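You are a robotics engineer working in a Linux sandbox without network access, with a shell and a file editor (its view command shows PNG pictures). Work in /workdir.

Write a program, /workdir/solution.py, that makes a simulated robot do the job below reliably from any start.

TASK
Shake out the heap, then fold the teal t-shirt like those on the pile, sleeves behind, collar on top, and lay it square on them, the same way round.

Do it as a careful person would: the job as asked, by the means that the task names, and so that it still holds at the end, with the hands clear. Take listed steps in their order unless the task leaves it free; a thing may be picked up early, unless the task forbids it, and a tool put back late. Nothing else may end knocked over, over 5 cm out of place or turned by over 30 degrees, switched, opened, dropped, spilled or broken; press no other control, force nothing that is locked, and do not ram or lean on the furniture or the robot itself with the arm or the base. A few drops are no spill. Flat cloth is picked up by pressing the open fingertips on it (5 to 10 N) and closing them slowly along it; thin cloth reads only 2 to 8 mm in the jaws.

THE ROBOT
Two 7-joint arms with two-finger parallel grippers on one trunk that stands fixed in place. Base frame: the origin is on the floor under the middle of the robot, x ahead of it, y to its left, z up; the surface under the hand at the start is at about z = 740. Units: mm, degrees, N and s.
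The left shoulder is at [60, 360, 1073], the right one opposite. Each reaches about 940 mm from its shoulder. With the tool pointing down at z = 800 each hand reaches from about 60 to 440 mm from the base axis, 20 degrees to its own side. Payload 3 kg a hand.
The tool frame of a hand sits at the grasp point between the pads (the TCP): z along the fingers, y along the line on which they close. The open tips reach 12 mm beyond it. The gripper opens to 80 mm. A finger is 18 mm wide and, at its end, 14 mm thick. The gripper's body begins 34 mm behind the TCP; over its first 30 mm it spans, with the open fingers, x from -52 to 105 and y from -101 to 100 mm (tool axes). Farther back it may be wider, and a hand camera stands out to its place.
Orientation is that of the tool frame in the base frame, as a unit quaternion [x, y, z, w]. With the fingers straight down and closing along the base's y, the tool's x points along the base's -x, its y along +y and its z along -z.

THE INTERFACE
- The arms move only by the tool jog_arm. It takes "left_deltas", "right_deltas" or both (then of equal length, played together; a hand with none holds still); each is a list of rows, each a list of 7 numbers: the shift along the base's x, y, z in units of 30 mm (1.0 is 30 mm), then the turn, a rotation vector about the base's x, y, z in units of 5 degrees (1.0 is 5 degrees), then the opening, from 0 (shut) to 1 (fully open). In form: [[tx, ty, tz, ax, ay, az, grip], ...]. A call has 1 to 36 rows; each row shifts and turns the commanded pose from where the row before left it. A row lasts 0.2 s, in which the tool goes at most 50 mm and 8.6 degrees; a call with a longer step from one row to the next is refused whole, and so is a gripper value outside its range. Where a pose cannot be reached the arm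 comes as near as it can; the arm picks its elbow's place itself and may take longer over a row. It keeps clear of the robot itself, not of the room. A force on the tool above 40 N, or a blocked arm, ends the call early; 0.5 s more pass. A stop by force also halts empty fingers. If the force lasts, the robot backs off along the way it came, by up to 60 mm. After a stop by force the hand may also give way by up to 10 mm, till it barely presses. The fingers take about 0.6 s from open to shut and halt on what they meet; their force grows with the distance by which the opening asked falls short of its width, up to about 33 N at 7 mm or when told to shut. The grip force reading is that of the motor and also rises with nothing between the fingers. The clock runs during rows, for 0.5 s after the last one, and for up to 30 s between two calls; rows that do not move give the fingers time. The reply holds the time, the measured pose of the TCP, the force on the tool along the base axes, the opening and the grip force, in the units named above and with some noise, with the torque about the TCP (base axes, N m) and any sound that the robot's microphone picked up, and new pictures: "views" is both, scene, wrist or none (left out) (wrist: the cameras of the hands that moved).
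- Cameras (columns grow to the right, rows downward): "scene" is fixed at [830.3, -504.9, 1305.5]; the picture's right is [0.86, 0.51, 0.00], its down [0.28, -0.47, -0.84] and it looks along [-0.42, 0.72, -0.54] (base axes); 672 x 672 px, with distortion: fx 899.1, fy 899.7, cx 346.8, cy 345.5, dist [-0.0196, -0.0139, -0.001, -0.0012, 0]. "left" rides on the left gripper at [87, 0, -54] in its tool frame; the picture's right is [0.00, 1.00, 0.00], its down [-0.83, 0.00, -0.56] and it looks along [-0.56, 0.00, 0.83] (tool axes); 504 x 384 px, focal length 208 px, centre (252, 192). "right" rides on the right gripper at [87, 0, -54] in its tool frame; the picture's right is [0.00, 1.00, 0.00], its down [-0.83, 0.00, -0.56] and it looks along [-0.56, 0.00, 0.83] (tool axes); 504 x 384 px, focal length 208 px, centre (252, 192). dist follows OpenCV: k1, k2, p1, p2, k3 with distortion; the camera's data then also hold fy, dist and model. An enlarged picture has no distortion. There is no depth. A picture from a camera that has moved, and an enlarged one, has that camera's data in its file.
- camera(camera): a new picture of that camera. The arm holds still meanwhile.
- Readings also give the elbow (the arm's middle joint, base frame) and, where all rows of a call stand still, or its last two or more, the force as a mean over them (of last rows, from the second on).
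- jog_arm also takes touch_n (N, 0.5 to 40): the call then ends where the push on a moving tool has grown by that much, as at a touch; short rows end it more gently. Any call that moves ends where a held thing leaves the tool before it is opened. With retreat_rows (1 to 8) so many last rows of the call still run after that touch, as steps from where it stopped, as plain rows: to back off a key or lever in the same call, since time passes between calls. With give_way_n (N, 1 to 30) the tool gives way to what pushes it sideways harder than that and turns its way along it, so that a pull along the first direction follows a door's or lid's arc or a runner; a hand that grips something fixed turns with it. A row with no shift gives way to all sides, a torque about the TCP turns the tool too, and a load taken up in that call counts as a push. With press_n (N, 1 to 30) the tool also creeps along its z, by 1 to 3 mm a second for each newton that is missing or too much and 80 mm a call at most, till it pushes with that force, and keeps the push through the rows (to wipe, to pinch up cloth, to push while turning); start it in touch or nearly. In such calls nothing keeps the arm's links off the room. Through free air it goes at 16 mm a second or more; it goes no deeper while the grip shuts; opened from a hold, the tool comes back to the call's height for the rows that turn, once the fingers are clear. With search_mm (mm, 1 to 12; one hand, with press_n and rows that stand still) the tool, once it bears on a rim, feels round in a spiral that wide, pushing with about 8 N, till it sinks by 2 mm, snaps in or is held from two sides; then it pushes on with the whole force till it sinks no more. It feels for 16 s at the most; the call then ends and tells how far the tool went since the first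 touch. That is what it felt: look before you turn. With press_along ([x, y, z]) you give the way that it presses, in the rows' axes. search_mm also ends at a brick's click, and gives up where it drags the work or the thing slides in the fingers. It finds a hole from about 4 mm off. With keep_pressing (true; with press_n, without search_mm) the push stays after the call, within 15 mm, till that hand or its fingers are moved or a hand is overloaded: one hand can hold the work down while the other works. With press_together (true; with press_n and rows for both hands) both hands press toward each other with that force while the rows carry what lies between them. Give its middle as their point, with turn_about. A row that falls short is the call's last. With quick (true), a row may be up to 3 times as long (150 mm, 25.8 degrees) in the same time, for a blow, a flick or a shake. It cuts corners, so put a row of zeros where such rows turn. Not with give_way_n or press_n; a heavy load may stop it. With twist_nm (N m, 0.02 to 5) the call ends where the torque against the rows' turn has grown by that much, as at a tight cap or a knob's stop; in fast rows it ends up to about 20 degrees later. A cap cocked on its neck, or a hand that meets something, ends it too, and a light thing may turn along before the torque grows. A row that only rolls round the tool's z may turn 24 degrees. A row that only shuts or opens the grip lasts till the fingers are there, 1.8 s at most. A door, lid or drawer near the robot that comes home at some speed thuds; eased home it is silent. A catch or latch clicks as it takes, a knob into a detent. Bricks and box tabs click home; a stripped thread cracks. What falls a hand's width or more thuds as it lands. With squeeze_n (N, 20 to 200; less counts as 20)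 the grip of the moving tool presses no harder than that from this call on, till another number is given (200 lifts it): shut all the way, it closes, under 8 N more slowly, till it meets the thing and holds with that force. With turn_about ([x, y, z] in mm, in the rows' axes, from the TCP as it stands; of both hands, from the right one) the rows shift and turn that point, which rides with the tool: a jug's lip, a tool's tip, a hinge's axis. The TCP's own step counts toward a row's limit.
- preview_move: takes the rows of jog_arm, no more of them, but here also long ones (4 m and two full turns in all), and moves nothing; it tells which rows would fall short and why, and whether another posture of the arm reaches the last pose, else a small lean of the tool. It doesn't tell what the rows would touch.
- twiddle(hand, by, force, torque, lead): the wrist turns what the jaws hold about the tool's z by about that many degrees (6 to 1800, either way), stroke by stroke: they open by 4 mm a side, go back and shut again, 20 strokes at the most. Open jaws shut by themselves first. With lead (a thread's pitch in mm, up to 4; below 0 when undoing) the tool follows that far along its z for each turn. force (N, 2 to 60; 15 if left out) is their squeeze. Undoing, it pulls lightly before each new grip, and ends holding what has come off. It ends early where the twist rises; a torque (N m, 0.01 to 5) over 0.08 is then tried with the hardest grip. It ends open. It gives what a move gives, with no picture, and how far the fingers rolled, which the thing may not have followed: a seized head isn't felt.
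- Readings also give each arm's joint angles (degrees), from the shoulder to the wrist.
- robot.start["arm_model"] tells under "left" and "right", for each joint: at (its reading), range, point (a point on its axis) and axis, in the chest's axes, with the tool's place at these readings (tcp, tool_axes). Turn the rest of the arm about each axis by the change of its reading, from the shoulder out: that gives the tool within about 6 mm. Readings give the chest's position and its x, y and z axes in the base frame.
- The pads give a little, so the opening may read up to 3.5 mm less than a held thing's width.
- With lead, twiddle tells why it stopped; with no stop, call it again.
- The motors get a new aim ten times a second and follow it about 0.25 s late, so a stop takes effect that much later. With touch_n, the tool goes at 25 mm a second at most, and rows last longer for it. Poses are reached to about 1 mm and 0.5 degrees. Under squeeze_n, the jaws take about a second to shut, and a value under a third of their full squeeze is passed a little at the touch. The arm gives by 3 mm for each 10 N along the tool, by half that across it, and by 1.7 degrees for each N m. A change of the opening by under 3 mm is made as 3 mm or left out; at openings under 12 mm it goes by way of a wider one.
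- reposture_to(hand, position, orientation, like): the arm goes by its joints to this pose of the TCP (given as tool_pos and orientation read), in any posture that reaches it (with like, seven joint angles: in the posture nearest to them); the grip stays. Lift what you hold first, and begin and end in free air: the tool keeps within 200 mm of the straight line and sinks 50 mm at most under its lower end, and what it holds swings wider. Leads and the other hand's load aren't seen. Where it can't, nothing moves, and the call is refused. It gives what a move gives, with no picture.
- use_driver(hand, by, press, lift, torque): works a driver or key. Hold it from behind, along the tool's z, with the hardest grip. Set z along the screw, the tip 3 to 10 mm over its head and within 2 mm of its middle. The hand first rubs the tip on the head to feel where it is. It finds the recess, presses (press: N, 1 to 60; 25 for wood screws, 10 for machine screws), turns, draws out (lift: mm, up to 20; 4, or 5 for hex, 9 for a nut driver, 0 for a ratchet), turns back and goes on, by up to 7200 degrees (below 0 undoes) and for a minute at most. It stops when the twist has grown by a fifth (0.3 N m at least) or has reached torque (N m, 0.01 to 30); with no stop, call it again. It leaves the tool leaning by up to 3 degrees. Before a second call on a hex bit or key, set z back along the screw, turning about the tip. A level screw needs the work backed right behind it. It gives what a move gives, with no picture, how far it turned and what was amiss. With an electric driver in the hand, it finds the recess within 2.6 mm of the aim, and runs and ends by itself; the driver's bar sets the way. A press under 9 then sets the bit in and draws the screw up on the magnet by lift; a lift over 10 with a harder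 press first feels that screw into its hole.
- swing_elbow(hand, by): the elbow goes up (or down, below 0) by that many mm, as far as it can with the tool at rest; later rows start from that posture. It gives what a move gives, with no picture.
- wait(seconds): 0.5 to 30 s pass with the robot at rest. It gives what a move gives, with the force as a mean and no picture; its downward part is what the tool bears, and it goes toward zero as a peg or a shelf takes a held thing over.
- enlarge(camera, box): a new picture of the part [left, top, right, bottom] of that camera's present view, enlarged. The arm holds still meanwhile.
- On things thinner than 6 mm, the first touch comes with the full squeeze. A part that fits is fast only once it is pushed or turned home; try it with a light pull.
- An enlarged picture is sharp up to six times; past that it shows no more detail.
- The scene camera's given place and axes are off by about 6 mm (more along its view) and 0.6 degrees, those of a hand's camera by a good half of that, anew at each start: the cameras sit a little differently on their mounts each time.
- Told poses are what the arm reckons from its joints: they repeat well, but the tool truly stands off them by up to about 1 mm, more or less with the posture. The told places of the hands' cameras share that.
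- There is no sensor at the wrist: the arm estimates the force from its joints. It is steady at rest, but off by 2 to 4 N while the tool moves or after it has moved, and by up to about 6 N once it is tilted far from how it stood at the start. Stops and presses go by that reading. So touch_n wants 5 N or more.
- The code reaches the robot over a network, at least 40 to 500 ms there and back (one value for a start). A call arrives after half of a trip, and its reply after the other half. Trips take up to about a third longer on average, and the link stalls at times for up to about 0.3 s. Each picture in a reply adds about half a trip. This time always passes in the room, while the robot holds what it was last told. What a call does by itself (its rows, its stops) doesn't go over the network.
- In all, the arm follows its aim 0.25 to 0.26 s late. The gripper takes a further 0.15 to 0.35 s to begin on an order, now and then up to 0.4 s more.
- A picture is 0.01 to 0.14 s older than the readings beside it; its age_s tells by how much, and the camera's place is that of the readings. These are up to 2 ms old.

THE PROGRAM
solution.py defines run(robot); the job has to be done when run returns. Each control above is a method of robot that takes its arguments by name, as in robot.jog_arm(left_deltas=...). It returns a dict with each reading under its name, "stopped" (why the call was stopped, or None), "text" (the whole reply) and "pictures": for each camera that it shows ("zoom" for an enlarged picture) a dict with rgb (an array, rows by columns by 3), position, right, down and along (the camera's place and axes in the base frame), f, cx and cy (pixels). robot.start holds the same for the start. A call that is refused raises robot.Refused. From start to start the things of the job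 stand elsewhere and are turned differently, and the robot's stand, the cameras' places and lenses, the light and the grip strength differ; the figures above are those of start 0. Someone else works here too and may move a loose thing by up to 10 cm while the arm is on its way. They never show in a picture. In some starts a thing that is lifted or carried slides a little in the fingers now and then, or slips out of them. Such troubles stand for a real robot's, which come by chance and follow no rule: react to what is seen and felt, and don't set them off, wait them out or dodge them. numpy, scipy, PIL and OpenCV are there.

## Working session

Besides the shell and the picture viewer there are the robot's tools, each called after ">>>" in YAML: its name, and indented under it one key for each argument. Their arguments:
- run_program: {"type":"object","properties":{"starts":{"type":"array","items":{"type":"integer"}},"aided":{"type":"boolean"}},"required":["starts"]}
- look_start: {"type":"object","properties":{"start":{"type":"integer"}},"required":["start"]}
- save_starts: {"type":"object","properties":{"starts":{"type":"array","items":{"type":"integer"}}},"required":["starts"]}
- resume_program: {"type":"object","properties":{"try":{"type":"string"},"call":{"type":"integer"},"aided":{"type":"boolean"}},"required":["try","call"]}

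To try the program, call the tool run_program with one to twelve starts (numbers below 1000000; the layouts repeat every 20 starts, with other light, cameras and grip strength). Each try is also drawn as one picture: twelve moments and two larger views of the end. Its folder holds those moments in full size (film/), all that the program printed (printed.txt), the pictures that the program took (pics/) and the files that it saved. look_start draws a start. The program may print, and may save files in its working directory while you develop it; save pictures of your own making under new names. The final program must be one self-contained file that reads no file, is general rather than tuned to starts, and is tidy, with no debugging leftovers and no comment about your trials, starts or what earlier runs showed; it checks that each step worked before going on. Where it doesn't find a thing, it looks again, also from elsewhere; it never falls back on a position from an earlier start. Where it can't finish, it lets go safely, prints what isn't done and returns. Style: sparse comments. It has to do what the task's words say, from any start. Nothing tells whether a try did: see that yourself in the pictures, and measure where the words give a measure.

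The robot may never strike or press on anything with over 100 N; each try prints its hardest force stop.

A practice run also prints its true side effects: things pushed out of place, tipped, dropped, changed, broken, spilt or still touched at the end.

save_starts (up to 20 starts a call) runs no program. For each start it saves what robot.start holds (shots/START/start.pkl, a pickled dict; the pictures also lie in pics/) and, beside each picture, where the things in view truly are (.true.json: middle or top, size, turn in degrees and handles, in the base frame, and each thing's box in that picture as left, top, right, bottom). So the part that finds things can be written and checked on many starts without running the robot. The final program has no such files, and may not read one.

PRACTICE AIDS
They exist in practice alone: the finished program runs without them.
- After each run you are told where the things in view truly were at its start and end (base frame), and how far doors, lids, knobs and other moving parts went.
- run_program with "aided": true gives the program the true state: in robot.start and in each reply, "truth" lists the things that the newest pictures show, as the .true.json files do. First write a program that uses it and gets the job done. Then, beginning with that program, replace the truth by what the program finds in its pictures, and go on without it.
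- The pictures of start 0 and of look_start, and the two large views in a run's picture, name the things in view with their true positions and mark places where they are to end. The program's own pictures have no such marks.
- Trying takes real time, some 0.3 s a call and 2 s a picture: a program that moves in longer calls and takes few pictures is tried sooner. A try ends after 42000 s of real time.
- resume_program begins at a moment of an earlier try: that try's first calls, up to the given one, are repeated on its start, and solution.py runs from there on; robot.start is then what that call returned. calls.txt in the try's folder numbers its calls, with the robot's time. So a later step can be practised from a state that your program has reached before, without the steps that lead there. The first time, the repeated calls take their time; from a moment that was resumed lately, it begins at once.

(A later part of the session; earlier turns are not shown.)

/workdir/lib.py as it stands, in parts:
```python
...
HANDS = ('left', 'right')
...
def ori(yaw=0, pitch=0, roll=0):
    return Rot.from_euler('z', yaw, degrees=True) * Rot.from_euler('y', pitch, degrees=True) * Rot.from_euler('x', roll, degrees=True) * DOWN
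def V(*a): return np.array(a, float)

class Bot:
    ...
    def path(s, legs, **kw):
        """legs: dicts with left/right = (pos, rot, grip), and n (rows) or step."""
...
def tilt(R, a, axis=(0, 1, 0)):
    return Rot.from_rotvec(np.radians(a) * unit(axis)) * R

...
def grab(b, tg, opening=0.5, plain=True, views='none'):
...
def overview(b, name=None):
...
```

View /workdir/pics/m.png

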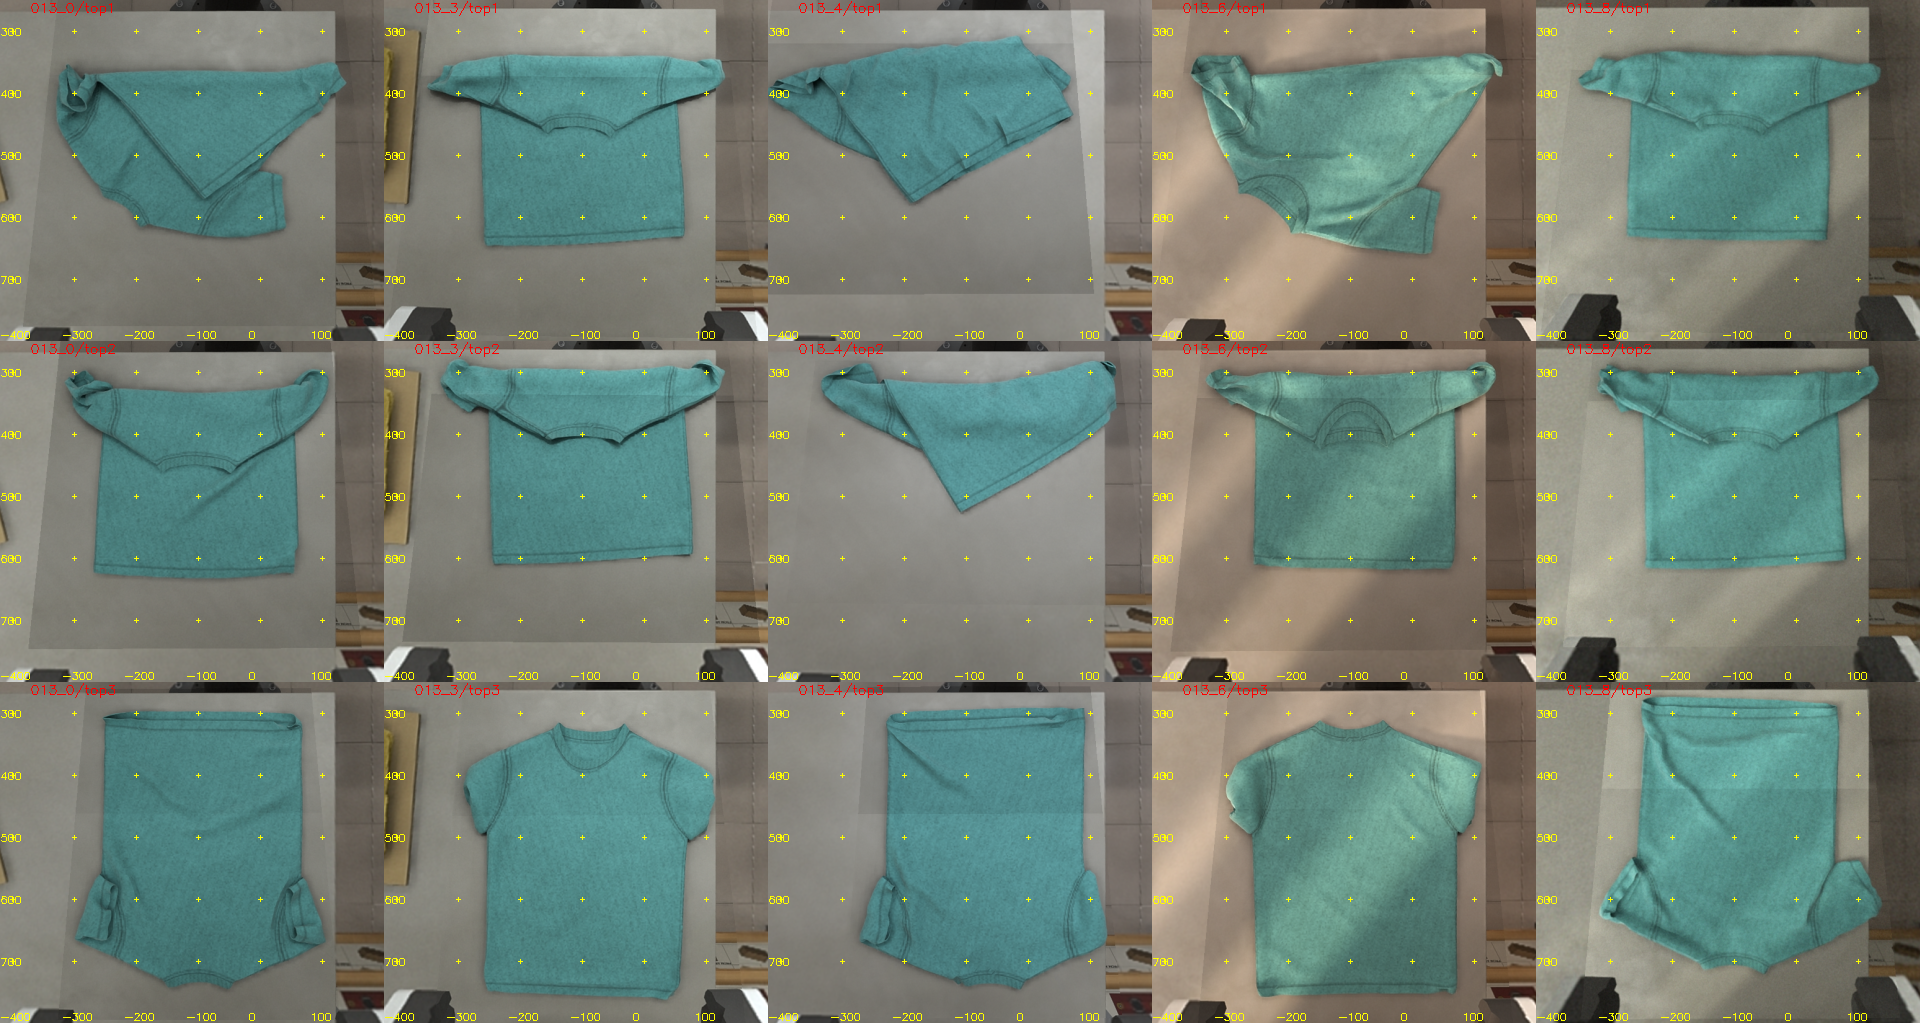

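```bash
cd /workdir && ls && cat lib.py
```

```text
__pycache__
kin.py
lib.py
mont.py
pics
runs
shots
solution.py
start0
tv.py
import os, sys, time, pickle
import numpy as np, cv2
from scipy.spatial.transform import Rotation as Rot

HANDS = ('left', 'right')
DOWN = Rot.from_quat([0, 1, 0, 0])
def ori(yaw=0, pitch=0, roll=0):
    return Rot.from_euler('z', yaw, degrees=True) * Rot.from_euler('y', pitch, degrees=True) * Rot.from_euler('x', roll, degrees=True) * DOWN
def V(*a): return np.array(a, float)

class Bot:
    def __init__(s, robot):
        s.r = robot; s.last = robot.start; s.n = 0
        s.pos, s.rot = {}, {}
        for h in HANDS: s.sync(h)
        s.grip = {h: (1.0 if robot.start[h + '_grip_width'] > 70 else 0.0 if robot.start[h + '_grip_width'] < 25 and robot.start[h + '_grip_force'] > 10 else robot.start[h + '_grip_width'] / 80) for h in HANDS}
    def sync(s, h):
        s.pos[h] = np.array(s.last[h + '_tool_pos'], float); s.rot[h] = Rot.from_quat(s.last[h + '_orientation'])
    def report(s, r, tag, t0):
        out = f"[{tag}] t={r['time']:.0f} ({time.time()-t0:.0f})"
        for h in HANDS:
            out += f" |{h[0]} %.0f %.0f %.1f" % tuple(r[h+'_tool_pos']) + " F %.0f %.0f %.0f" % tuple(r[h+'_ft_force']) + f" w{r[h+'_grip_width']}"
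        if r['stopped']: out += ' STOPPED ' + str(r['stopped'])
        extra = [l for l in r['text'].split('\n') if not any(l.startswith(k) for k in ('time', 'left_', 'right_', 'chest', 'left joints', 'right joints', 'truth'))]
        print(out, *extra)
        for t in r.get('truth') or []:
            if t['name'].startswith('teal') and r.get('pictures'): print('    T', *['(%d %d %d)' % tuple(c) for c in t['own_corners'] + [t['neck']]], t['lies_open'], t['top_z'], {k: t[k] for k in t if k not in ('name','centre','corners','own_corners', 'neck', 'lies_open', 'top_z', 'box')})
        sys.stdout.flush()
    def path(s, legs, **kw):
        """legs: dicts with left/right = (pos, rot, grip), and n (rows) or step."""
        rows = {h: [] for h in HANDS if any(h in l for l in legs)}
        for l in legs:
            tg = {}
            n = l.get('n', 1)
            for h in rows:
                t = tuple(l.get(h, ())) + (None,) * 3
                p = s.pos[h] if t[0] is None else np.array(t[0], float)
                R = s.rot[h] if t[1] is None else t[1]
                g = s.grip[h] if t[2] is None else t[2]
                tg[h] = p, R, g
                if 'n' not in l:
                    n = max(n, int(np.ceil(np.linalg.norm(p - s.pos[h]) / l.get('step', 45))), int(np.ceil(np.degrees((R * s.rot[h].inv()).magnitude()) / l.get('turn', 8))))
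            for h, (p, R, g) in tg.items():
                d = (p - s.pos[h]) / n / 30
                w = np.degrees((R * s.rot[h].inv()).as_rotvec()) / n / 5
                for i in range(n):
                    rows[h].append([*map(float, d), *map(float, w), float(s.grip[h] + (g - s.grip[h]) * (i + 1) / n)])
                s.pos[h], s.rot[h], s.grip[h] = p, R, g
        total = len(next(iter(rows.values())))
        views = kw.pop('views', 'none'); tag = kw.pop('tag', '')
        for i in range(0, total, 36):
            t0 = time.time()
            r = s.last = s.r.jog_arm(**{h + '_deltas': rows[h][i:i + 36] for h in rows}, views=views if i + 36 >= total else 'none', **kw)
            s.report(r, tag, t0)
            if r['stopped']: break
        for h in rows:
            if r['stopped'] or 'press_n' in kw or np.linalg.norm(s.pos[h] - r[h + '_tool_pos']) > 8: s.sync(h)
        return r
    def go(s, **kw):
        leg = {k: kw.pop(k) for k in ('left', 'right', 'n', 'step', 'turn') if k in kw}
        return s.path([leg], **kw)
    def cam(s, c):
        t0 = time.time(); r = s.r.camera(camera=c)
        for t in r.get('truth') or []:
            if t['name'].startswith('teal'): print('    T', *['(%d %d %d)' % tuple(c) for c in t['own_corners'] + [t['neck']]], t['lies_open'], t['top_z'], {k: t[k] for k in t if k not in ('name','centre','corners','own_corners', 'neck', 'lies_open', 'top_z', 'box')})
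        return r['pictures'][c]
    def wait(s, t):
        t0 = time.time(); r = s.last = s.r.wait(seconds=t); s.report(r, 'wait', t0); return r

def look(d, up=(0, 0, 1)):
    """Tool rotation whose camera looks along d, with the picture's down toward `up`."""
    d = V(*d) / np.linalg.norm(d); dn = V(*up) - d * (d @ V(*up)); dn /= np.linalg.norm(dn)
    A = np.column_stack([np.cross(dn, d), dn, d])
    B = np.column_stack([[0, 1, 0], [-0.8277, 0, -0.5612], [-0.5612, 0, 0.8277]])
    return Rot.from_matrix(A @ B.T)
CAM = V(87, 0, -54)

TZ = 740.0
X0, X1, Y0, Y1 = 200, 1000, -800, 250   # top view: row = x, column = y, 1 mm a pixel

def project(pic, P):
    d = np.asarray(P, float) - pic['position']
    z = d @ pic['along']
    zz = np.maximum(z, 1e-3)
    return pic['cx'] + pic['f'] * (d @ pic['right']) / zz, pic['cy'] + pic['f'] * (d @ pic['down']) / zz, z
def ray(pic, u, v):
    return np.asarray(pic['along']) + np.multiply.outer((u - pic['cx']) / pic['f'], pic['right']) + np.multiply.outer((v - pic['cy']) / pic['f'], pic['down'])
def on_plane(pic, u, v, z):
    d = ray(pic, u, v)
    return pic['position'] + d * ((z - pic['position'][2]) / d[..., 2])[..., None]
def topview(pic, z=TZ + 4):
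    x, y = np.mgrid[X0:X1, Y0:Y1]
    u, v, w = project(pic, np.dstack([x, y, np.full(x.shape, z)]))
    im = cv2.remap(pic['rgb'], u.astype('f'), v.astype('f'), cv2.INTER_CUBIC)
    return im
def teal(rgb):
    f = cv2.GaussianBlur(rgb.astype('f'), (0, 0), 0.8)
    r, g, b = f[..., 0], f[..., 1], f[..., 2]
    return ((g - r) / (g + 8) > 0.17) & ((b - r) / (g + 8) > 0.08)
def biggest(m):
    n, lab, st, _ = cv2.connectedComponentsWithStats(m.astype(np.uint8))
    if n < 2: return np.zeros_like(m, bool)
    return lab == 1 + np.argmax(st[1:, 4])
def points(m):
    return np.argwhere(m) + V(X0, Y0)
def save(name, rgb):
    cv2.imwrite(name + '.png', rgb[:, :, ::-1])
def unit(v): return np.asarray(v, float) / np.linalg.norm(v)
def heading(v): return np.degrees(np.arctan2(v[1], v[0]))
def near(a, ref, period=180): return ref + (a - ref + period / 2) % period - period / 2
def campose(p, d=(0, 0, -1), dn=(1, 0, 0)):
    R = look(d, dn); return V(*p) - R.apply(CAM), R

def pinch(b, tg, opening=0.5, press=7, n=6, views='none'):
    b.path([{h: (V(*p, TZ + 70), ori(a), opening) for h, (p, a) in tg.items()},
            dict({h: (V(*p, TZ + 22),) for h, (p, a) in tg.items()}, step=25)], tag='above')
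    b.go(**{h: () for h in tg}, n=5, press_n=press, tag='press', views=views)
    return b.go(**{h: (None, None, 0) for h in tg}, n=n, press_n=press, tag='close', views=views)
def shake(b, hands, amp=110, times=2):
    p = {h: b.pos[h].copy() for h in hands}
    b.path([dict({h: (p[h] + V(0, 0, z),) for h in hands}, n=1) for z in (-amp, 0) * times], quick=True, tag='shake')

def survey(b, hand, name, pic=None):
    pic = pic or b.cam(hand)
    im = topview(pic)
    m = biggest(teal(im)); P = points(m)
    u, v, _ = project(pic, np.c_[P, np.full(len(P), TZ)])
    u0, u1, v0, v1 = u.min() - 8, u.max() + 8, v.min() - 8, v.max() + 8
    vm = (v0 + v1) / 2
    x, y = np.mgrid[X0:X1, Y0:Y1]; G = np.dstack([x, y, np.full(x.shape, TZ + 4)])
    for box in ([u0, v0, u1, vm + 4], [u0, vm - 4, u1, v1]):
        box = [int(np.clip(c, 0, l)) for c, l in zip(box, (504, 384, 504, 384))]
        z = b.r.enlarge(camera=hand, box=box)['pictures']['zoom']
        uu, vv, _ = project(z, G)
        ok = (uu > 2) & (uu < 501) & (vv > 2) & (vv < 381)
        im[ok] = topview(z)[ok]
    save(name, im)
    return im

def pinch2(b, tg, opening=0.5, press=7, steps=(0.25, 0), views='none'):
    b.path([{h: (V(*p, TZ + 70), R, opening) for h, (p, R) in tg.items()},
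            dict({h: (V(*p, TZ + 21),) for h, (p, R) in tg.items()}, step=25)], tag='above')
    b.go(**{h: () for h in tg}, n=4, press_n=press, tag='press', views=views)
    return b.path([dict({h: (None, None, g) for h in tg}, n=1) for g in steps], press_n=press, tag='close', views=views)
def tilt(R, a, axis=(0, 1, 0)):
    return Rot.from_rotvec(np.radians(a) * unit(axis)) * R

START = int(os.getcwd().split('start')[-1]) if 'start' in os.getcwd() else 0
def truth(b):
    for t in b.last.get('truth') or []:
        if t['name'].startswith('teal'): return np.array(t['own_corners'] + [t['neck']])
def grab(b, tg, opening=0.5, plain=True, views='none'):
    b.path([{h: (V(*p, TZ + 130), R, opening) for h, (p, R) in tg.items()},
            {h: (V(*p, TZ + 40),) for h, (p, R) in tg.items()},
            dict({h: (V(*p, TZ + 20),) for h, (p, R) in tg.items()}, n=1)], tag='above')
    b.go(**{h: () for h in tg}, n=3, press_n=7, tag='press')
    if not plain:
        return b.path([dict({h: (None, None, g) for h in tg}, n=1) for g in (.25, 0)], press_n=7, tag='close', views=views)
    z = {h: b.pos[h][2] - max(0, 7 - b.last[h + '_ft_force'][2]) * .3 - 1.5 for h in tg}
    return b.path([dict({h: (V(*tg[h][0], z[h]),) for h in tg}, n=1), dict({h: (V(*tg[h][0], z[h] - 1), None, 0.18) for h in tg}, n=3), dict({h: (V(*tg[h][0], z[h] - 1.2), None, 0) for h in tg}, n=1), dict({h: () for h in tg}, n=2)], tag='close', views=views)
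PARK = (V(420, 300, 1050), ori(), 1)
OVER = campose((500, -100, 1220), (.2, 0, -1))
nsurvey = [0]
def overview(b, name=None):
    r = b.go(left=PARK, right=(*OVER, 1), views='none', tag='over')
    r = b.r.camera(camera='right'); b.last = dict(b.last, truth=r.get('truth'))
    name = name or f'top{nsurvey[0]}'; nsurvey[0] += 1
    im = survey(b, 'right', name, r['pictures']['right'])
    T = truth(b)
    if T is not None: np.save(name + '.npy', T); print('   ', name, T.astype(int).tolist())
    return im
```

```bash
cd /workdir && cat runs/013_start0/solution.py; ls runs; ls runs/013_start6 runs/013_start6/*; cat tv.py mont.py
```

```text
import sys; sys.path.insert(0, '/workdir')
from lib import *
rng = np.random.default_rng(START)
YC = -95
def side_view(b, z):
    R = look((0, -1, -0.15))
    return (V(450, 390, z) - R.apply(CAM), R, 1)
def diagonal(b):
    im = overview(b)
    P = points(biggest(teal(im))); c = P.mean(0)
    if START % 3 == 0: tip = P[np.argmax(np.linalg.norm(P - c, axis=1))]
    else:
        a = rng.uniform(0, 6.28); tip = P[np.argmax((P - c) @ V(np.cos(a), np.sin(a)))]
    for k in range(4):
        q = P[np.linalg.norm(P - tip, axis=1) < 30].mean(0)
        a = near(heading(tip - c) + 90, 20)
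        b.go(right=(V(*q, 950), ori(a), .5), left=side_view(b, 920))
        grab(b, {'right': (q, ori(a))})
        b.path([dict(right=(V(*q, 900),)), dict(right=(V(450, -30, 1290), ori(0, -15)))], tag='lift')
        shake(b, ['right'], 140, 2)
        pic = b.cam('left')
        m = biggest(teal(pic['rgb'])); v, u = np.nonzero(m)
        d = ray(pic, u, v); W = pic['position'] + d * ((-30 - pic['position'][1]) / d[:, 1])[:, None]
        low = W[np.argmin(W[:, 2])]; L = 1290 - low[2]
        print('hang', L, low)
        dx = 450 - low[0]
        if L > 410 or k == 3: break
        b.path([dict(right=(V(450 + dx, 20, TZ + L + 20),)), dict(right=(V(450 + dx, 20 - L * .85, TZ + 80), ori()), step=40), dict(right=(None, None, 1), n=1), dict(right=(V(450 + dx, 20 - L * .85, TZ + 200),))], tag='drop')
        im = overview(b)
        P = points(biggest(teal(im))); c = P.mean(0); tip = P[np.argmax(P[:, 1])]
    b.path([dict(right=(V(450 + dx, -20, TZ + L + 15),)), dict(right=(V(450 + dx, -250, TZ + L - 170), ori()), left=(*campose((450, 40, 1080), (0, -.15, -1)), .5), step=35)], tag='tiplay')
    im = topview(b.cam('left')); save(f'tip{k}', im)
    P = points(biggest(teal(im))); tip = P[np.argmax(P[:, 1])]
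    q = P[np.linalg.norm(P - tip, axis=1) < 30].mean(0)
    grab(b, {'left': (q, ori())})
    w = (L - 25) / 2
    def both(x, z, t, g=None, **k): return dict(left=(V(x, YC - 15 + w, z), ori(0, t), g), right=(V(x, YC - 15 - w, z), ori(0, t), g), **k)
    b.path([dict(left=(V(*q, 830),)), both(560, 1100, -15)], tag='stretch')
    shake(b, HANDS, 120, 2)
    b.path([both(700, 1070, -20), both(700, 1070, -20, n=2), both(660, 1040, -20, step=35), both(375, 770, 0, step=40), both(375, 770, 0, .6, n=1), both(385, 900, 0, 1)], tag='lay')

def hold_lay(b, pl, pr, Rl, Rr, length, away, slack=0, opening=.5, step=40):
    b.go(left=(V(*pl, 950), Rl, opening), right=(V(*pr, 950), Rr, opening))
    grab(b, {'left': (pl, Rl), 'right': (pr, Rr)}, opening, views='wrist')
    turn = Rot.from_euler('z', 90 - heading(pl - pr), degrees=True)
    Rl, Rr = turn * Rl, turn * Rr
    w = (np.linalg.norm(pl - pr) - slack) / 2
    def both(x, z, t, g=None, **k): return dict(left=(V(x, YC + w, z), tilt(Rl, t), g), right=(V(x, YC - w, z), tilt(Rr, t), g), **k)
    H = TZ + length
    b.path([dict(left=(V(*pl, 800),), right=(V(*pr, 800),)), both(520, H + 150, -10)], tag='lift')
    shake(b, HANDS, 130, 2)
    if away:
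        b.path([both(290, H + 50, 15), both(290, H + 50, 15, n=3), both(330, H + 10, 15, step=step), both(700, 785, -10, step=step), both(725, 763, -10, step=25)], tag='lay')
        b.path([both(725, 763, -10, .4, n=1), both(755, 765, -12, .4, step=20), both(700, 900, -10, 1)], tag='release')
    else:
        b.path([both(770, H + 50, -35), both(770, H + 50, -35, n=3), both(735, H + 10, -30, step=step), both(360, 785, 12, step=step), both(335, 763, 15, step=25)], tag='lay')
        b.path([both(335, 763, 15, .4, n=1), both(305, 765, 15, .4, step=20), both(380, 900, 10, 1)], tag='release')

def run(robot):
    b = Bot(robot)
    diagonal(b)
    im = overview(b); T = truth(b)[:, :2]
    P = points(biggest(teal(im))); c = P.mean(0)
    ends = sorted(T[2:4], key=lambda p: -p[1]); q = []
    for e in ends:
        e = P[np.argmin(np.linalg.norm(P - e, axis=1))]
        q.append(P[np.linalg.norm(P - e, axis=1) < 30].mean(0))
    a = heading(q[0] - q[1]) - 90
    hold_lay(b, q[0], q[1], ori(a), ori(a), 330, False)
    im = overview(b)
    P = points(biggest(teal(im)))
    cl, cr = P[np.argmax(P @ V(1, .8))], P[np.argmax(P @ V(1, -.8))]
    t = unit(cl - cr); n = V(t[1], -t[0]); a = heading(n)
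    mode = START % 2
    if mode == 0: pl, pr, Rl, Rr = cl - 8 * n - 14 * t, cr - 8 * n + 14 * t, ori(a - 90), ori(a + 90)
    else: pl, pr, Rl, Rr = cl - 12 * n - 12 * t, cr - 12 * n + 12 * t, ori(a - 45), ori(a + 45)
    hold_lay(b, pl, pr, Rl, Rr, 420, START % 4 >= 2)
    overview(b)
002_start1
003_start0
004_start5
005_start0
005_start5
006_start0
007_start0
008_start0
009_start0
010_start0
011_start0
012_start0
013_start0
013_start1
013_start10
013_start11
013_start2
013_start3
013_start4
013_start5
013_start6
013_start7
013_start8
013_start9
runs/013_start6/calls.txt
runs/013_start6/film.png
runs/013_start6/printed.txt
runs/013_start6/solution.py
runs/013_start6/tip0.png
runs/013_start6/top0.npy
runs/013_start6/top0.png
runs/013_start6/top1.npy
runs/013_start6/top1.png
runs/013_start6/top2.npy
runs/013_start6/top2.png
runs/013_start6/top3.npy
runs/013_start6/top3.png

runs/013_start6:
calls.txt
film
film.png
pics
printed.txt
solution.py
tip0.png
top0.npy
top0.png
top1.npy
top1.png
top2.npy
top2.png
top3.npy
top3.png

runs/013_start6/film:
00_0s.png
01_16s.png
02_21s.png
03_36s.png
04_41s.png
05_54s.png
06_66s.png
07_81s.png
08_87s.png
09_100s.png
10_107s.png
11_118s.png

runs/013_start6/pics:
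000_left.json
000_left.png
000_right.json
000_right.png
000_scene.json
000_scene.png
002_right.json
002_right.png
003_zoom.json
003_zoom.png
004_zoom.json
004_zoom.png
014_left.json
014_left.png
016_left.json
016_left.png
028_right.json
028_right.png
029_zoom.json
029_zoom.png
030_zoom.json
030_zoom.png
035_left.json
035_left.png
035_right.json
035_right.png
043_right.json
043_right.png
044_zoom.json
044_zoom.png
046_zoom.json
046_zoom.png
051_left.json
051_left.png
051_right.json
051_right.png
061_right.json
061_right.png
062_zoom.json
062_zoom.png
063_zoom.json
063_zoom.png
import sys, cv2, numpy as np, os
def tv(f, box=(240, 800, -400, 200), s=1.0, label=None):
    im = cv2.imread(f) if isinstance(f, str) else f
    if im is None: return np.zeros((int((box[1]-box[0])*s), int((box[3]-box[2])*s), 3), np.uint8)
    x0, x1, y0, y1 = box
    im = cv2.resize(im[x0-200:x1-200, y0+800:y1+800], None, fx=s, fy=s, interpolation=cv2.INTER_CUBIC if s > 1 else cv2.INTER_AREA)
    for x in range(-(-x0//100)*100, x1, 100):
        cv2.putText(im, str(x), (0, int((x-x0)*s)+4), 0, 0.35, (0,255,255), 1)
        for y in range(-(-y0//100)*100, y1, 100):
            cv2.drawMarker(im, (int((y-y0)*s), int((x-x0)*s)), (0,255,255), cv2.MARKER_CROSS, 5, 1)
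    for y in range(-(-y0//100)*100, y1, 100): cv2.putText(im, str(y), (int((y-y0)*s)-12, im.shape[0]-3), 0, 0.35, (0,255,255), 1)
    if label or isinstance(f, str): cv2.putText(im, label or f.replace('runs/','').replace('_start','_')[:-4][-28:], (30, 12), 0, 0.45, (0,0,255), 1)
    return im
def grid(ims, cols, out='/workdir/pics/m.png'):
    ims = list(ims)
    while len(ims) % cols: ims.append(np.zeros_like(ims[0]))
    cv2.imwrite(out, np.vstack([np.hstack(ims[i:i+cols]) for i in range(0, len(ims), cols)]))
if __name__ == '__main__':
    a = sys.argv[1:]; box = (240, 800, -400, 200)
    if ',' in a[0]: box = tuple(map(int, a.pop(0).split(',')))
    cols, s = int(a[0]), float(a[1])
    grid([tv(f, box, s) for f in a[2:]], min(cols, len(a) - 2))
import sys, cv2, numpy as np, os
def mont(files, out, cols=3, w=504, h=None):
    ims=[]
    for f in files:
        im=cv2.imread(f) if isinstance(f,str) else f
        if im is None: print('missing',f); continue
        if h is None: h=int(w*384/504)
        s=min(w/im.shape[1],h/im.shape[0])
        im=cv2.resize(im,None,fx=s,fy=s,interpolation=cv2.INTER_AREA if s<1 else cv2.INTER_CUBIC)
        c=np.zeros((h,w,3),np.uint8); c[:min(h,im.shape[0]),:min(w,im.shape[1])]=im[:h,:w]
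        if isinstance(f,str): cv2.putText(c,os.path.basename(f)[:-4],(4,16),0,0.55,(0,0,255),2)
        ims.append(c)
    while len(ims)%cols: ims.append(np.zeros_like(ims[0]))
    cv2.imwrite(out,np.vstack([np.hstack(ims[i:i+cols]) for i in range(0,len(ims),cols)]))
if __name__=='__main__':
    if os.path.exists('/workdir/pics/m.png'): os.remove('/workdir/pics/m.png')
    cols=int(sys.argv[1]); w=sys.argv[2]
    h=None
    if 'x' in w: w,h=map(int,w.split('x'))
    mont(sys.argv[3:],'/workdir/pics/m.png',cols,int(w),h)
```

```bash
cd /workdir && python3 tv.py 240,840,-750,200 2 0.9 runs/013_start6/top3.png runs/013_start3/top3.png runs/013_start8/top3.png runs/013_start0/top3.png; cat runs/013_start6/calls.txt | tail -20; python3 -c "
import json,glob
print(json.dumps(json.load(open(glob.glob('shots/0/pics/*scene.true.json')[0])))[:3000])"
```

```text
28 69.0 s jog_arm
29 70.4 s jog_arm
30 75.9 s jog_arm
31 78.4 s jog_arm
32 80.8 s jog_arm
33 80.8 s camera
34 81.0 s enlarge
35 81.2 s enlarge
36 84.3 s jog_arm
37 85.8 s jog_arm
38 87.0 s jog_arm
39 94.7 s jog_arm
40 98.1 s jog_arm
41 100.4 s jog_arm
42 107.1 s jog_arm
43 114.0 s jog_arm
44 117.7 s jog_arm
45 117.8 s camera
46 118.0 s enlarge
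47 118.2 s enlarge
{"time_s": 0.0, "things": [{"name": "teal t-shirt", "centre": [487.0, -159.0, 772.0], "corners": [[388.0, -115.0, 742.0], [558.0, -259.0, 744.0], [588.0, -210.0, 744.0], [439.0, -42.0, 748.0]], "top_z": 851.0, "own_corners": [[566.0, -155.0, 741.0], [494.0, -163.0, 741.0], [438.0, -61.0, 741.0], [542.0, -236.0, 741.0]], "lies_open": 0.2, "neck": [403.0, -137.0, 745.0], "box": [85, 505, 308, 694]}]}
```

View /workdir/pics/m.png

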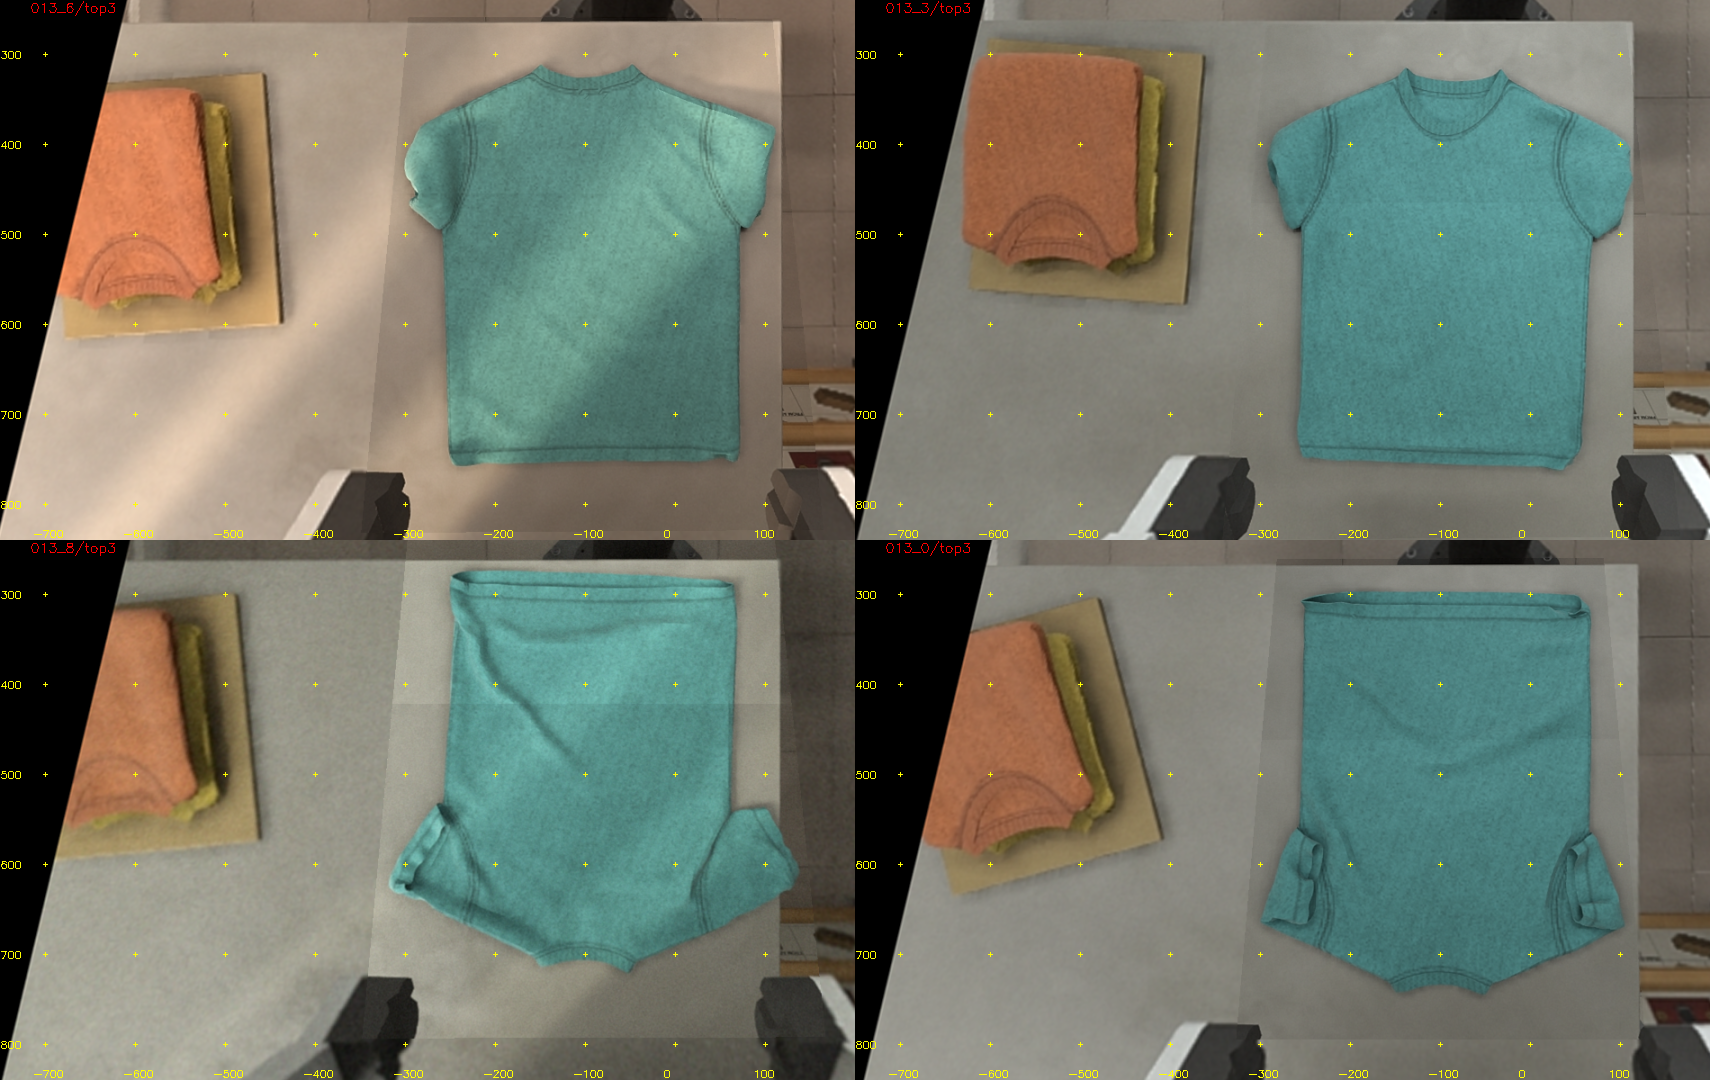

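View /workdir/start0/pics/000_scene.png

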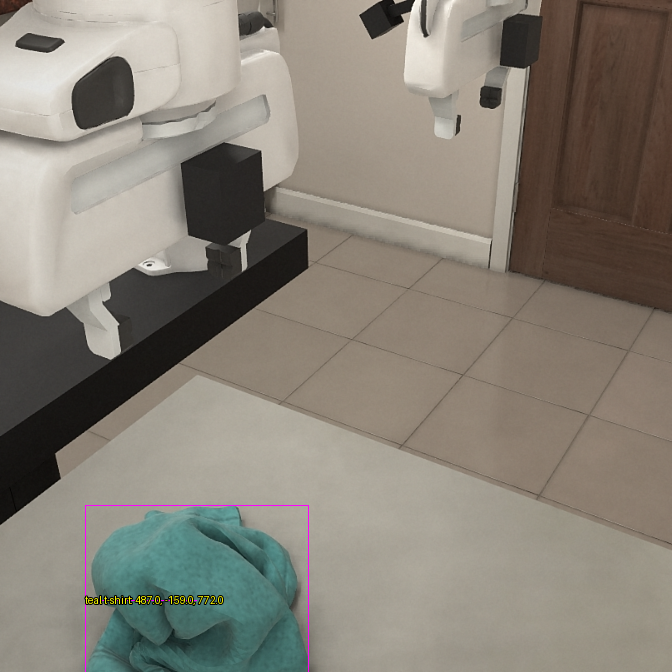

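```bash
cd /workdir && python3 - <<'E'
import re
s=open('lib.py').read()
s=s.replace("HANDS = ('left', 'right')\n","HANDS = ('left', 'right')\n_print = print\nLOG = open('log.txt', 'w') if 'start' in os.getcwd() else sys.stdout\ndef print(*a): _print(*a, file=LOG, flush=True)\n",1)
s=s.replace("t['name'].startswith('teal')","t['name'] == 'teal t-shirt'")
s=s.replace("            if r['stopped']: break\n","            if r['stopped']:\n                if STRICT: raise RuntimeError(str(r['stopped']))\n                break\n")
s=s.replace("class Bot:","STRICT = True\nclass Bot:")
open('lib.py','w').write(s)
E
cat > solution.py <<'E'
import sys; sys.path.insert(0, '/workdir')
from lib import *
def arc(b, tg, n=8, roll=0):
    # tg: hand -> (start xy, end xy, height, end z, Rend)
    legs = []
    R0 = {h: b.rot[h] for h in tg}
    for k in range(1, n + 1):
        a = np.pi * k / n; s = (1 - np.cos(a)) / 2
        leg = {}
        for h, (p, q, H, z, R) in tg.items():
            Rk = Rot.from_rotvec((R * R0[h].inv()).as_rotvec() * k / n) * R0[h]
            leg[h] = (V(*(p + (q - p) * s), 757 + (z - 757) * s + H * np.sin(a)), Rk)
        legs.append(dict(leg, step=30))
    return legs
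def run(robot):
    b = Bot(robot)
    yc = -94; F = 90
    for sgn, far, nr, ye, sl in ((1, 'left', 'right', 70, V(400, 104)), (-1, 'right', 'left', -250, V(410, -298))):
        yf = yc + sgn * F
        ph = V(735, ye - sgn * 8); ps = sl - V(0, sgn * 10)
        Rh = ori(0, -10); Rs = ori(0)
        b.path([{far: (V(*ph, 1000), Rh, .5), nr: (V(400, -sgn * 200, 1000), Rs, .5)}, {nr: (V(*ps, 900),), far: (V(*ph, 900),)}])
        grab(b, {far: (ph, Rh), nr: (ps, Rs)}, plain=False, views='both')
        qh = V(ph[0], 2 * yf - ph[1] + sgn * 5); qs = V(ps[0], 2 * yf - ps[1] + sgn * 5)
        legs = arc(b, {far: (ph, qh, .8 * abs(ph[1] - yf), 765, tilt(Rh, sgn * 15, (1, 0, 0))), nr: (ps, qs, .8 * abs(ps[1] - yf), 770, tilt(Rs, sgn * 15, (1, 0, 0)))})
        b.path(legs[:4], views='both', tag='arc')
        b.path(legs[4:], views='both', tag='arc')
        b.path([{far: (None, None, .35), nr: (None, None, .35), 'n': 1}, {h: (b.pos[h] + V(0, -sgn * 20, 3),) for h in HANDS}, {h: (b.pos[h] + V(0, -sgn * 30, 120),) for h in HANDS}], views='both', tag='rel')
        b.path([{nr: (V(400, -sgn * 200, 1000), ori(), 1), far: (V(*ph, 1000), ori(0, -10), 1)}])
        overview(b)
E
```

```text
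(no output)
```

>>> resume_program:
  try: "013_start6"
  call: 47
  aided: true

```text
start 6: the program ran to its end; ended at 170 s after 24 calls; force stops 0; side effects: none; picture: runs/014_start6/film.png
truly, at the start (base frame, mm): teal t-shirt middle [493.0, -141.0, 772.0], its own corners (two of the hem, then the upper outer ends) [[414.0, -145.0, 741.0], [486.0, -137.0, 741.0], [542.0, -239.0, 741.0], [438.0, -64.0, 741.0]], the middle of its top edge [577.0, -163.0, 745.0], 20% lying open
truly, at the end (base frame, mm): teal t-shirt middle [531.0, -77.0, 747.0], its own corners (two of the hem, then the upper outer ends) [[750.0, 6.0, 750.0], [753.0, -105.0, 758.0], [435.0, -95.0, 763.0], [399.0, -6.0, 761.0]], the middle of its top edge [332.0, -98.0, 742.0], 60% lying open
```

```bash
cd /workdir; cat runs/014_start6/log.txt | cut -c1-220; ls runs/014_start6/pics | grep png | tr '\n' ' '; python3 tv.py 260,800,-400,150 2 1.3 runs/014_start6/top0.png runs/014_start6/top1.png
```

```text
[] t=123 (4) |l 735 62 899.6 F -2 -0 0 w40.0 |r 400 94 900.8 F 0 0 -0 w40.0
[above] t=125 (22) |l 735 62 759.7 F -0 1 -1 w40.0 |r 400 94 760.9 F 2 -0 1 w40.0
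[press] t=126 (22) |l 737 62 753.4 F -1 2 6 w39.8 |r 399 94 755.5 F 0 0 6 w39.8
[close] t=132 (188) |l 738 60 753.6 F -2 -2 7 w3.1 |r 400 94 755.5 F 2 -0 7 w4.7
    T (746 61 742) (753 -231 751) (442 -276 749) (398 83 740) (327 -85 742) 0.93 770.0 {}
[arc] t=134 (48) |l 734 28 801.3 F -2 0 -1 w2.9 |r 399 34 829.9 F 2 0 -1 w4.4 left hand out of reach, approached as far as the arm can: row 6 (row 6: joint 1, 2 at its end (1 is at the shoulder); short by 5.0 mm and 0.0 
    T (743 31 790) (753 -231 751) (442 -276 749) (393 35 794) (326 -87 742) 0.82 833.0 {}
[arc] t=135 (23) |l 734 27 802.5 F 1 1 -1 w2.9 |r 399 10 832.2 F 0 -0 -2 w4.4 left hand out of reach, approached as far as the arm can: row 1 (row 1: joint 1, 2 at its end (1 is at the shoulder); short by 17.0 mm and 1.0
    T (743 30 791) (753 -231 751) (442 -276 749) (392 16 796) (326 -88 742) 0.79 835.0 {}
[rel] t=137 (31) |l 733 26 802.2 F -0 -0 -1 w27.8 |r 400 -9 835.7 F 1 -0 -0 w28.6 left hand out of reach, approached as far as the arm can: row 2 (row 2: joint 1, 2 at its end (1 is at the shoulder); short by 19.0 mm and
    T (744 22 750) (753 -230 751) (442 -276 749) (395 0 764) (326 -88 742) 0.82 773.0 {}
[] t=139 (14) |l 735 62 1000.7 F -1 0 -2 w80.1 |r 399 -200 1000.1 F 1 0 -0 w80.1
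[over] t=142 (2) |l 421 298 1050.5 F -1 0 -0 w80.1 |r 559 -100 1137.2 F 1 1 -1 w80.1
    top0 [[744, 22, 750], [753, -230, 751], [442, -276, 749], [394, 1, 764], [326, -88, 742]]
[] t=149 (5) |l 410 -290 901.0 F 0 0 0 w40.0 |r 735 -242 900.7 F 1 -1 -1 w40.0
[above] t=151 (31) |l 410 -290 761.4 F -0 1 -1 w40.0 |r 734 -242 761.6 F 2 -0 0 w40.0
[press] t=152 (24) |l 410 -290 755.1 F -1 2 6 w40.0 |r 736 -242 754.9 F 1 -0 2 w40.0
[close] t=158 (135) |l 410 -290 755.0 F -1 2 8 w3.4 |r 738 -242 755.2 F 2 -0 7 w2.1
    T (752 2 750) (754 -243 752) (441 -300 749) (402 -14 763) (331 -98 742) 0.83 772.0 {}
[arc] t=161 (52) |l 410 -185 842.1 F -1 -0 0 w3.1 |r 734 -187 802.9 F 1 0 -2 w2.1
    T (752 2 750) (751 -189 801) (433 -203 820) (402 -14 763) (331 -98 742) 0.68 838.0 {}
[arc] t=163 (47) |l 409 -84 765.8 F -1 -0 -0 w3.1 |r 734 -131 761.1 F 1 -1 2 w2.1
    T (752 2 750) (751 -133 760) (436 -101 758) (402 -14 763) (331 -98 742) 0.61 780.0 {}
[rel] t=166 (61) |l 410 -54 884.9 F -0 -2 0 w28.1 |r 734 -102 880.4 F 1 -2 1 w28.1
    T (750 6 750) (753 -105 758) (435 -95 763) (399 -6 761) (332 -98 742) 0.6 779.0 {}
[] t=168 (2) |l 401 201 995.2 F -1 -0 -1 w79.8 |r 734 -242 994.2 F 1 -0 -1 w79.6
[over] t=170 (1) |l 420 301 1044.7 F -0 0 -1 w79.8 |r 558 -100 1131.3 F 0 -1 -0 w79.6
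    top1 [[750, 6, 750], [753, -105, 758], [435, -95, 763], [399, -6, 761], [332, -98, 742]]
064_zoom.png 069_left.png 069_right.png 069_scene.png 070_left.png 070_right.png 070_scene.png 071_left.png 071_right.png 071_scene.png 072_left.png 072_right.png 072_scene.png 075_right.png 076_zoom.png 077_zoom.png 082_left.png 082_right.png 082_scene.png 083_left.png 083_right.png 083_scene.png 084_left.png 084_right.png 084_scene.png 085_left.png 085_right.png 085_scene.png 088_right.png 089_zoom.png 090_zoom.png 
```

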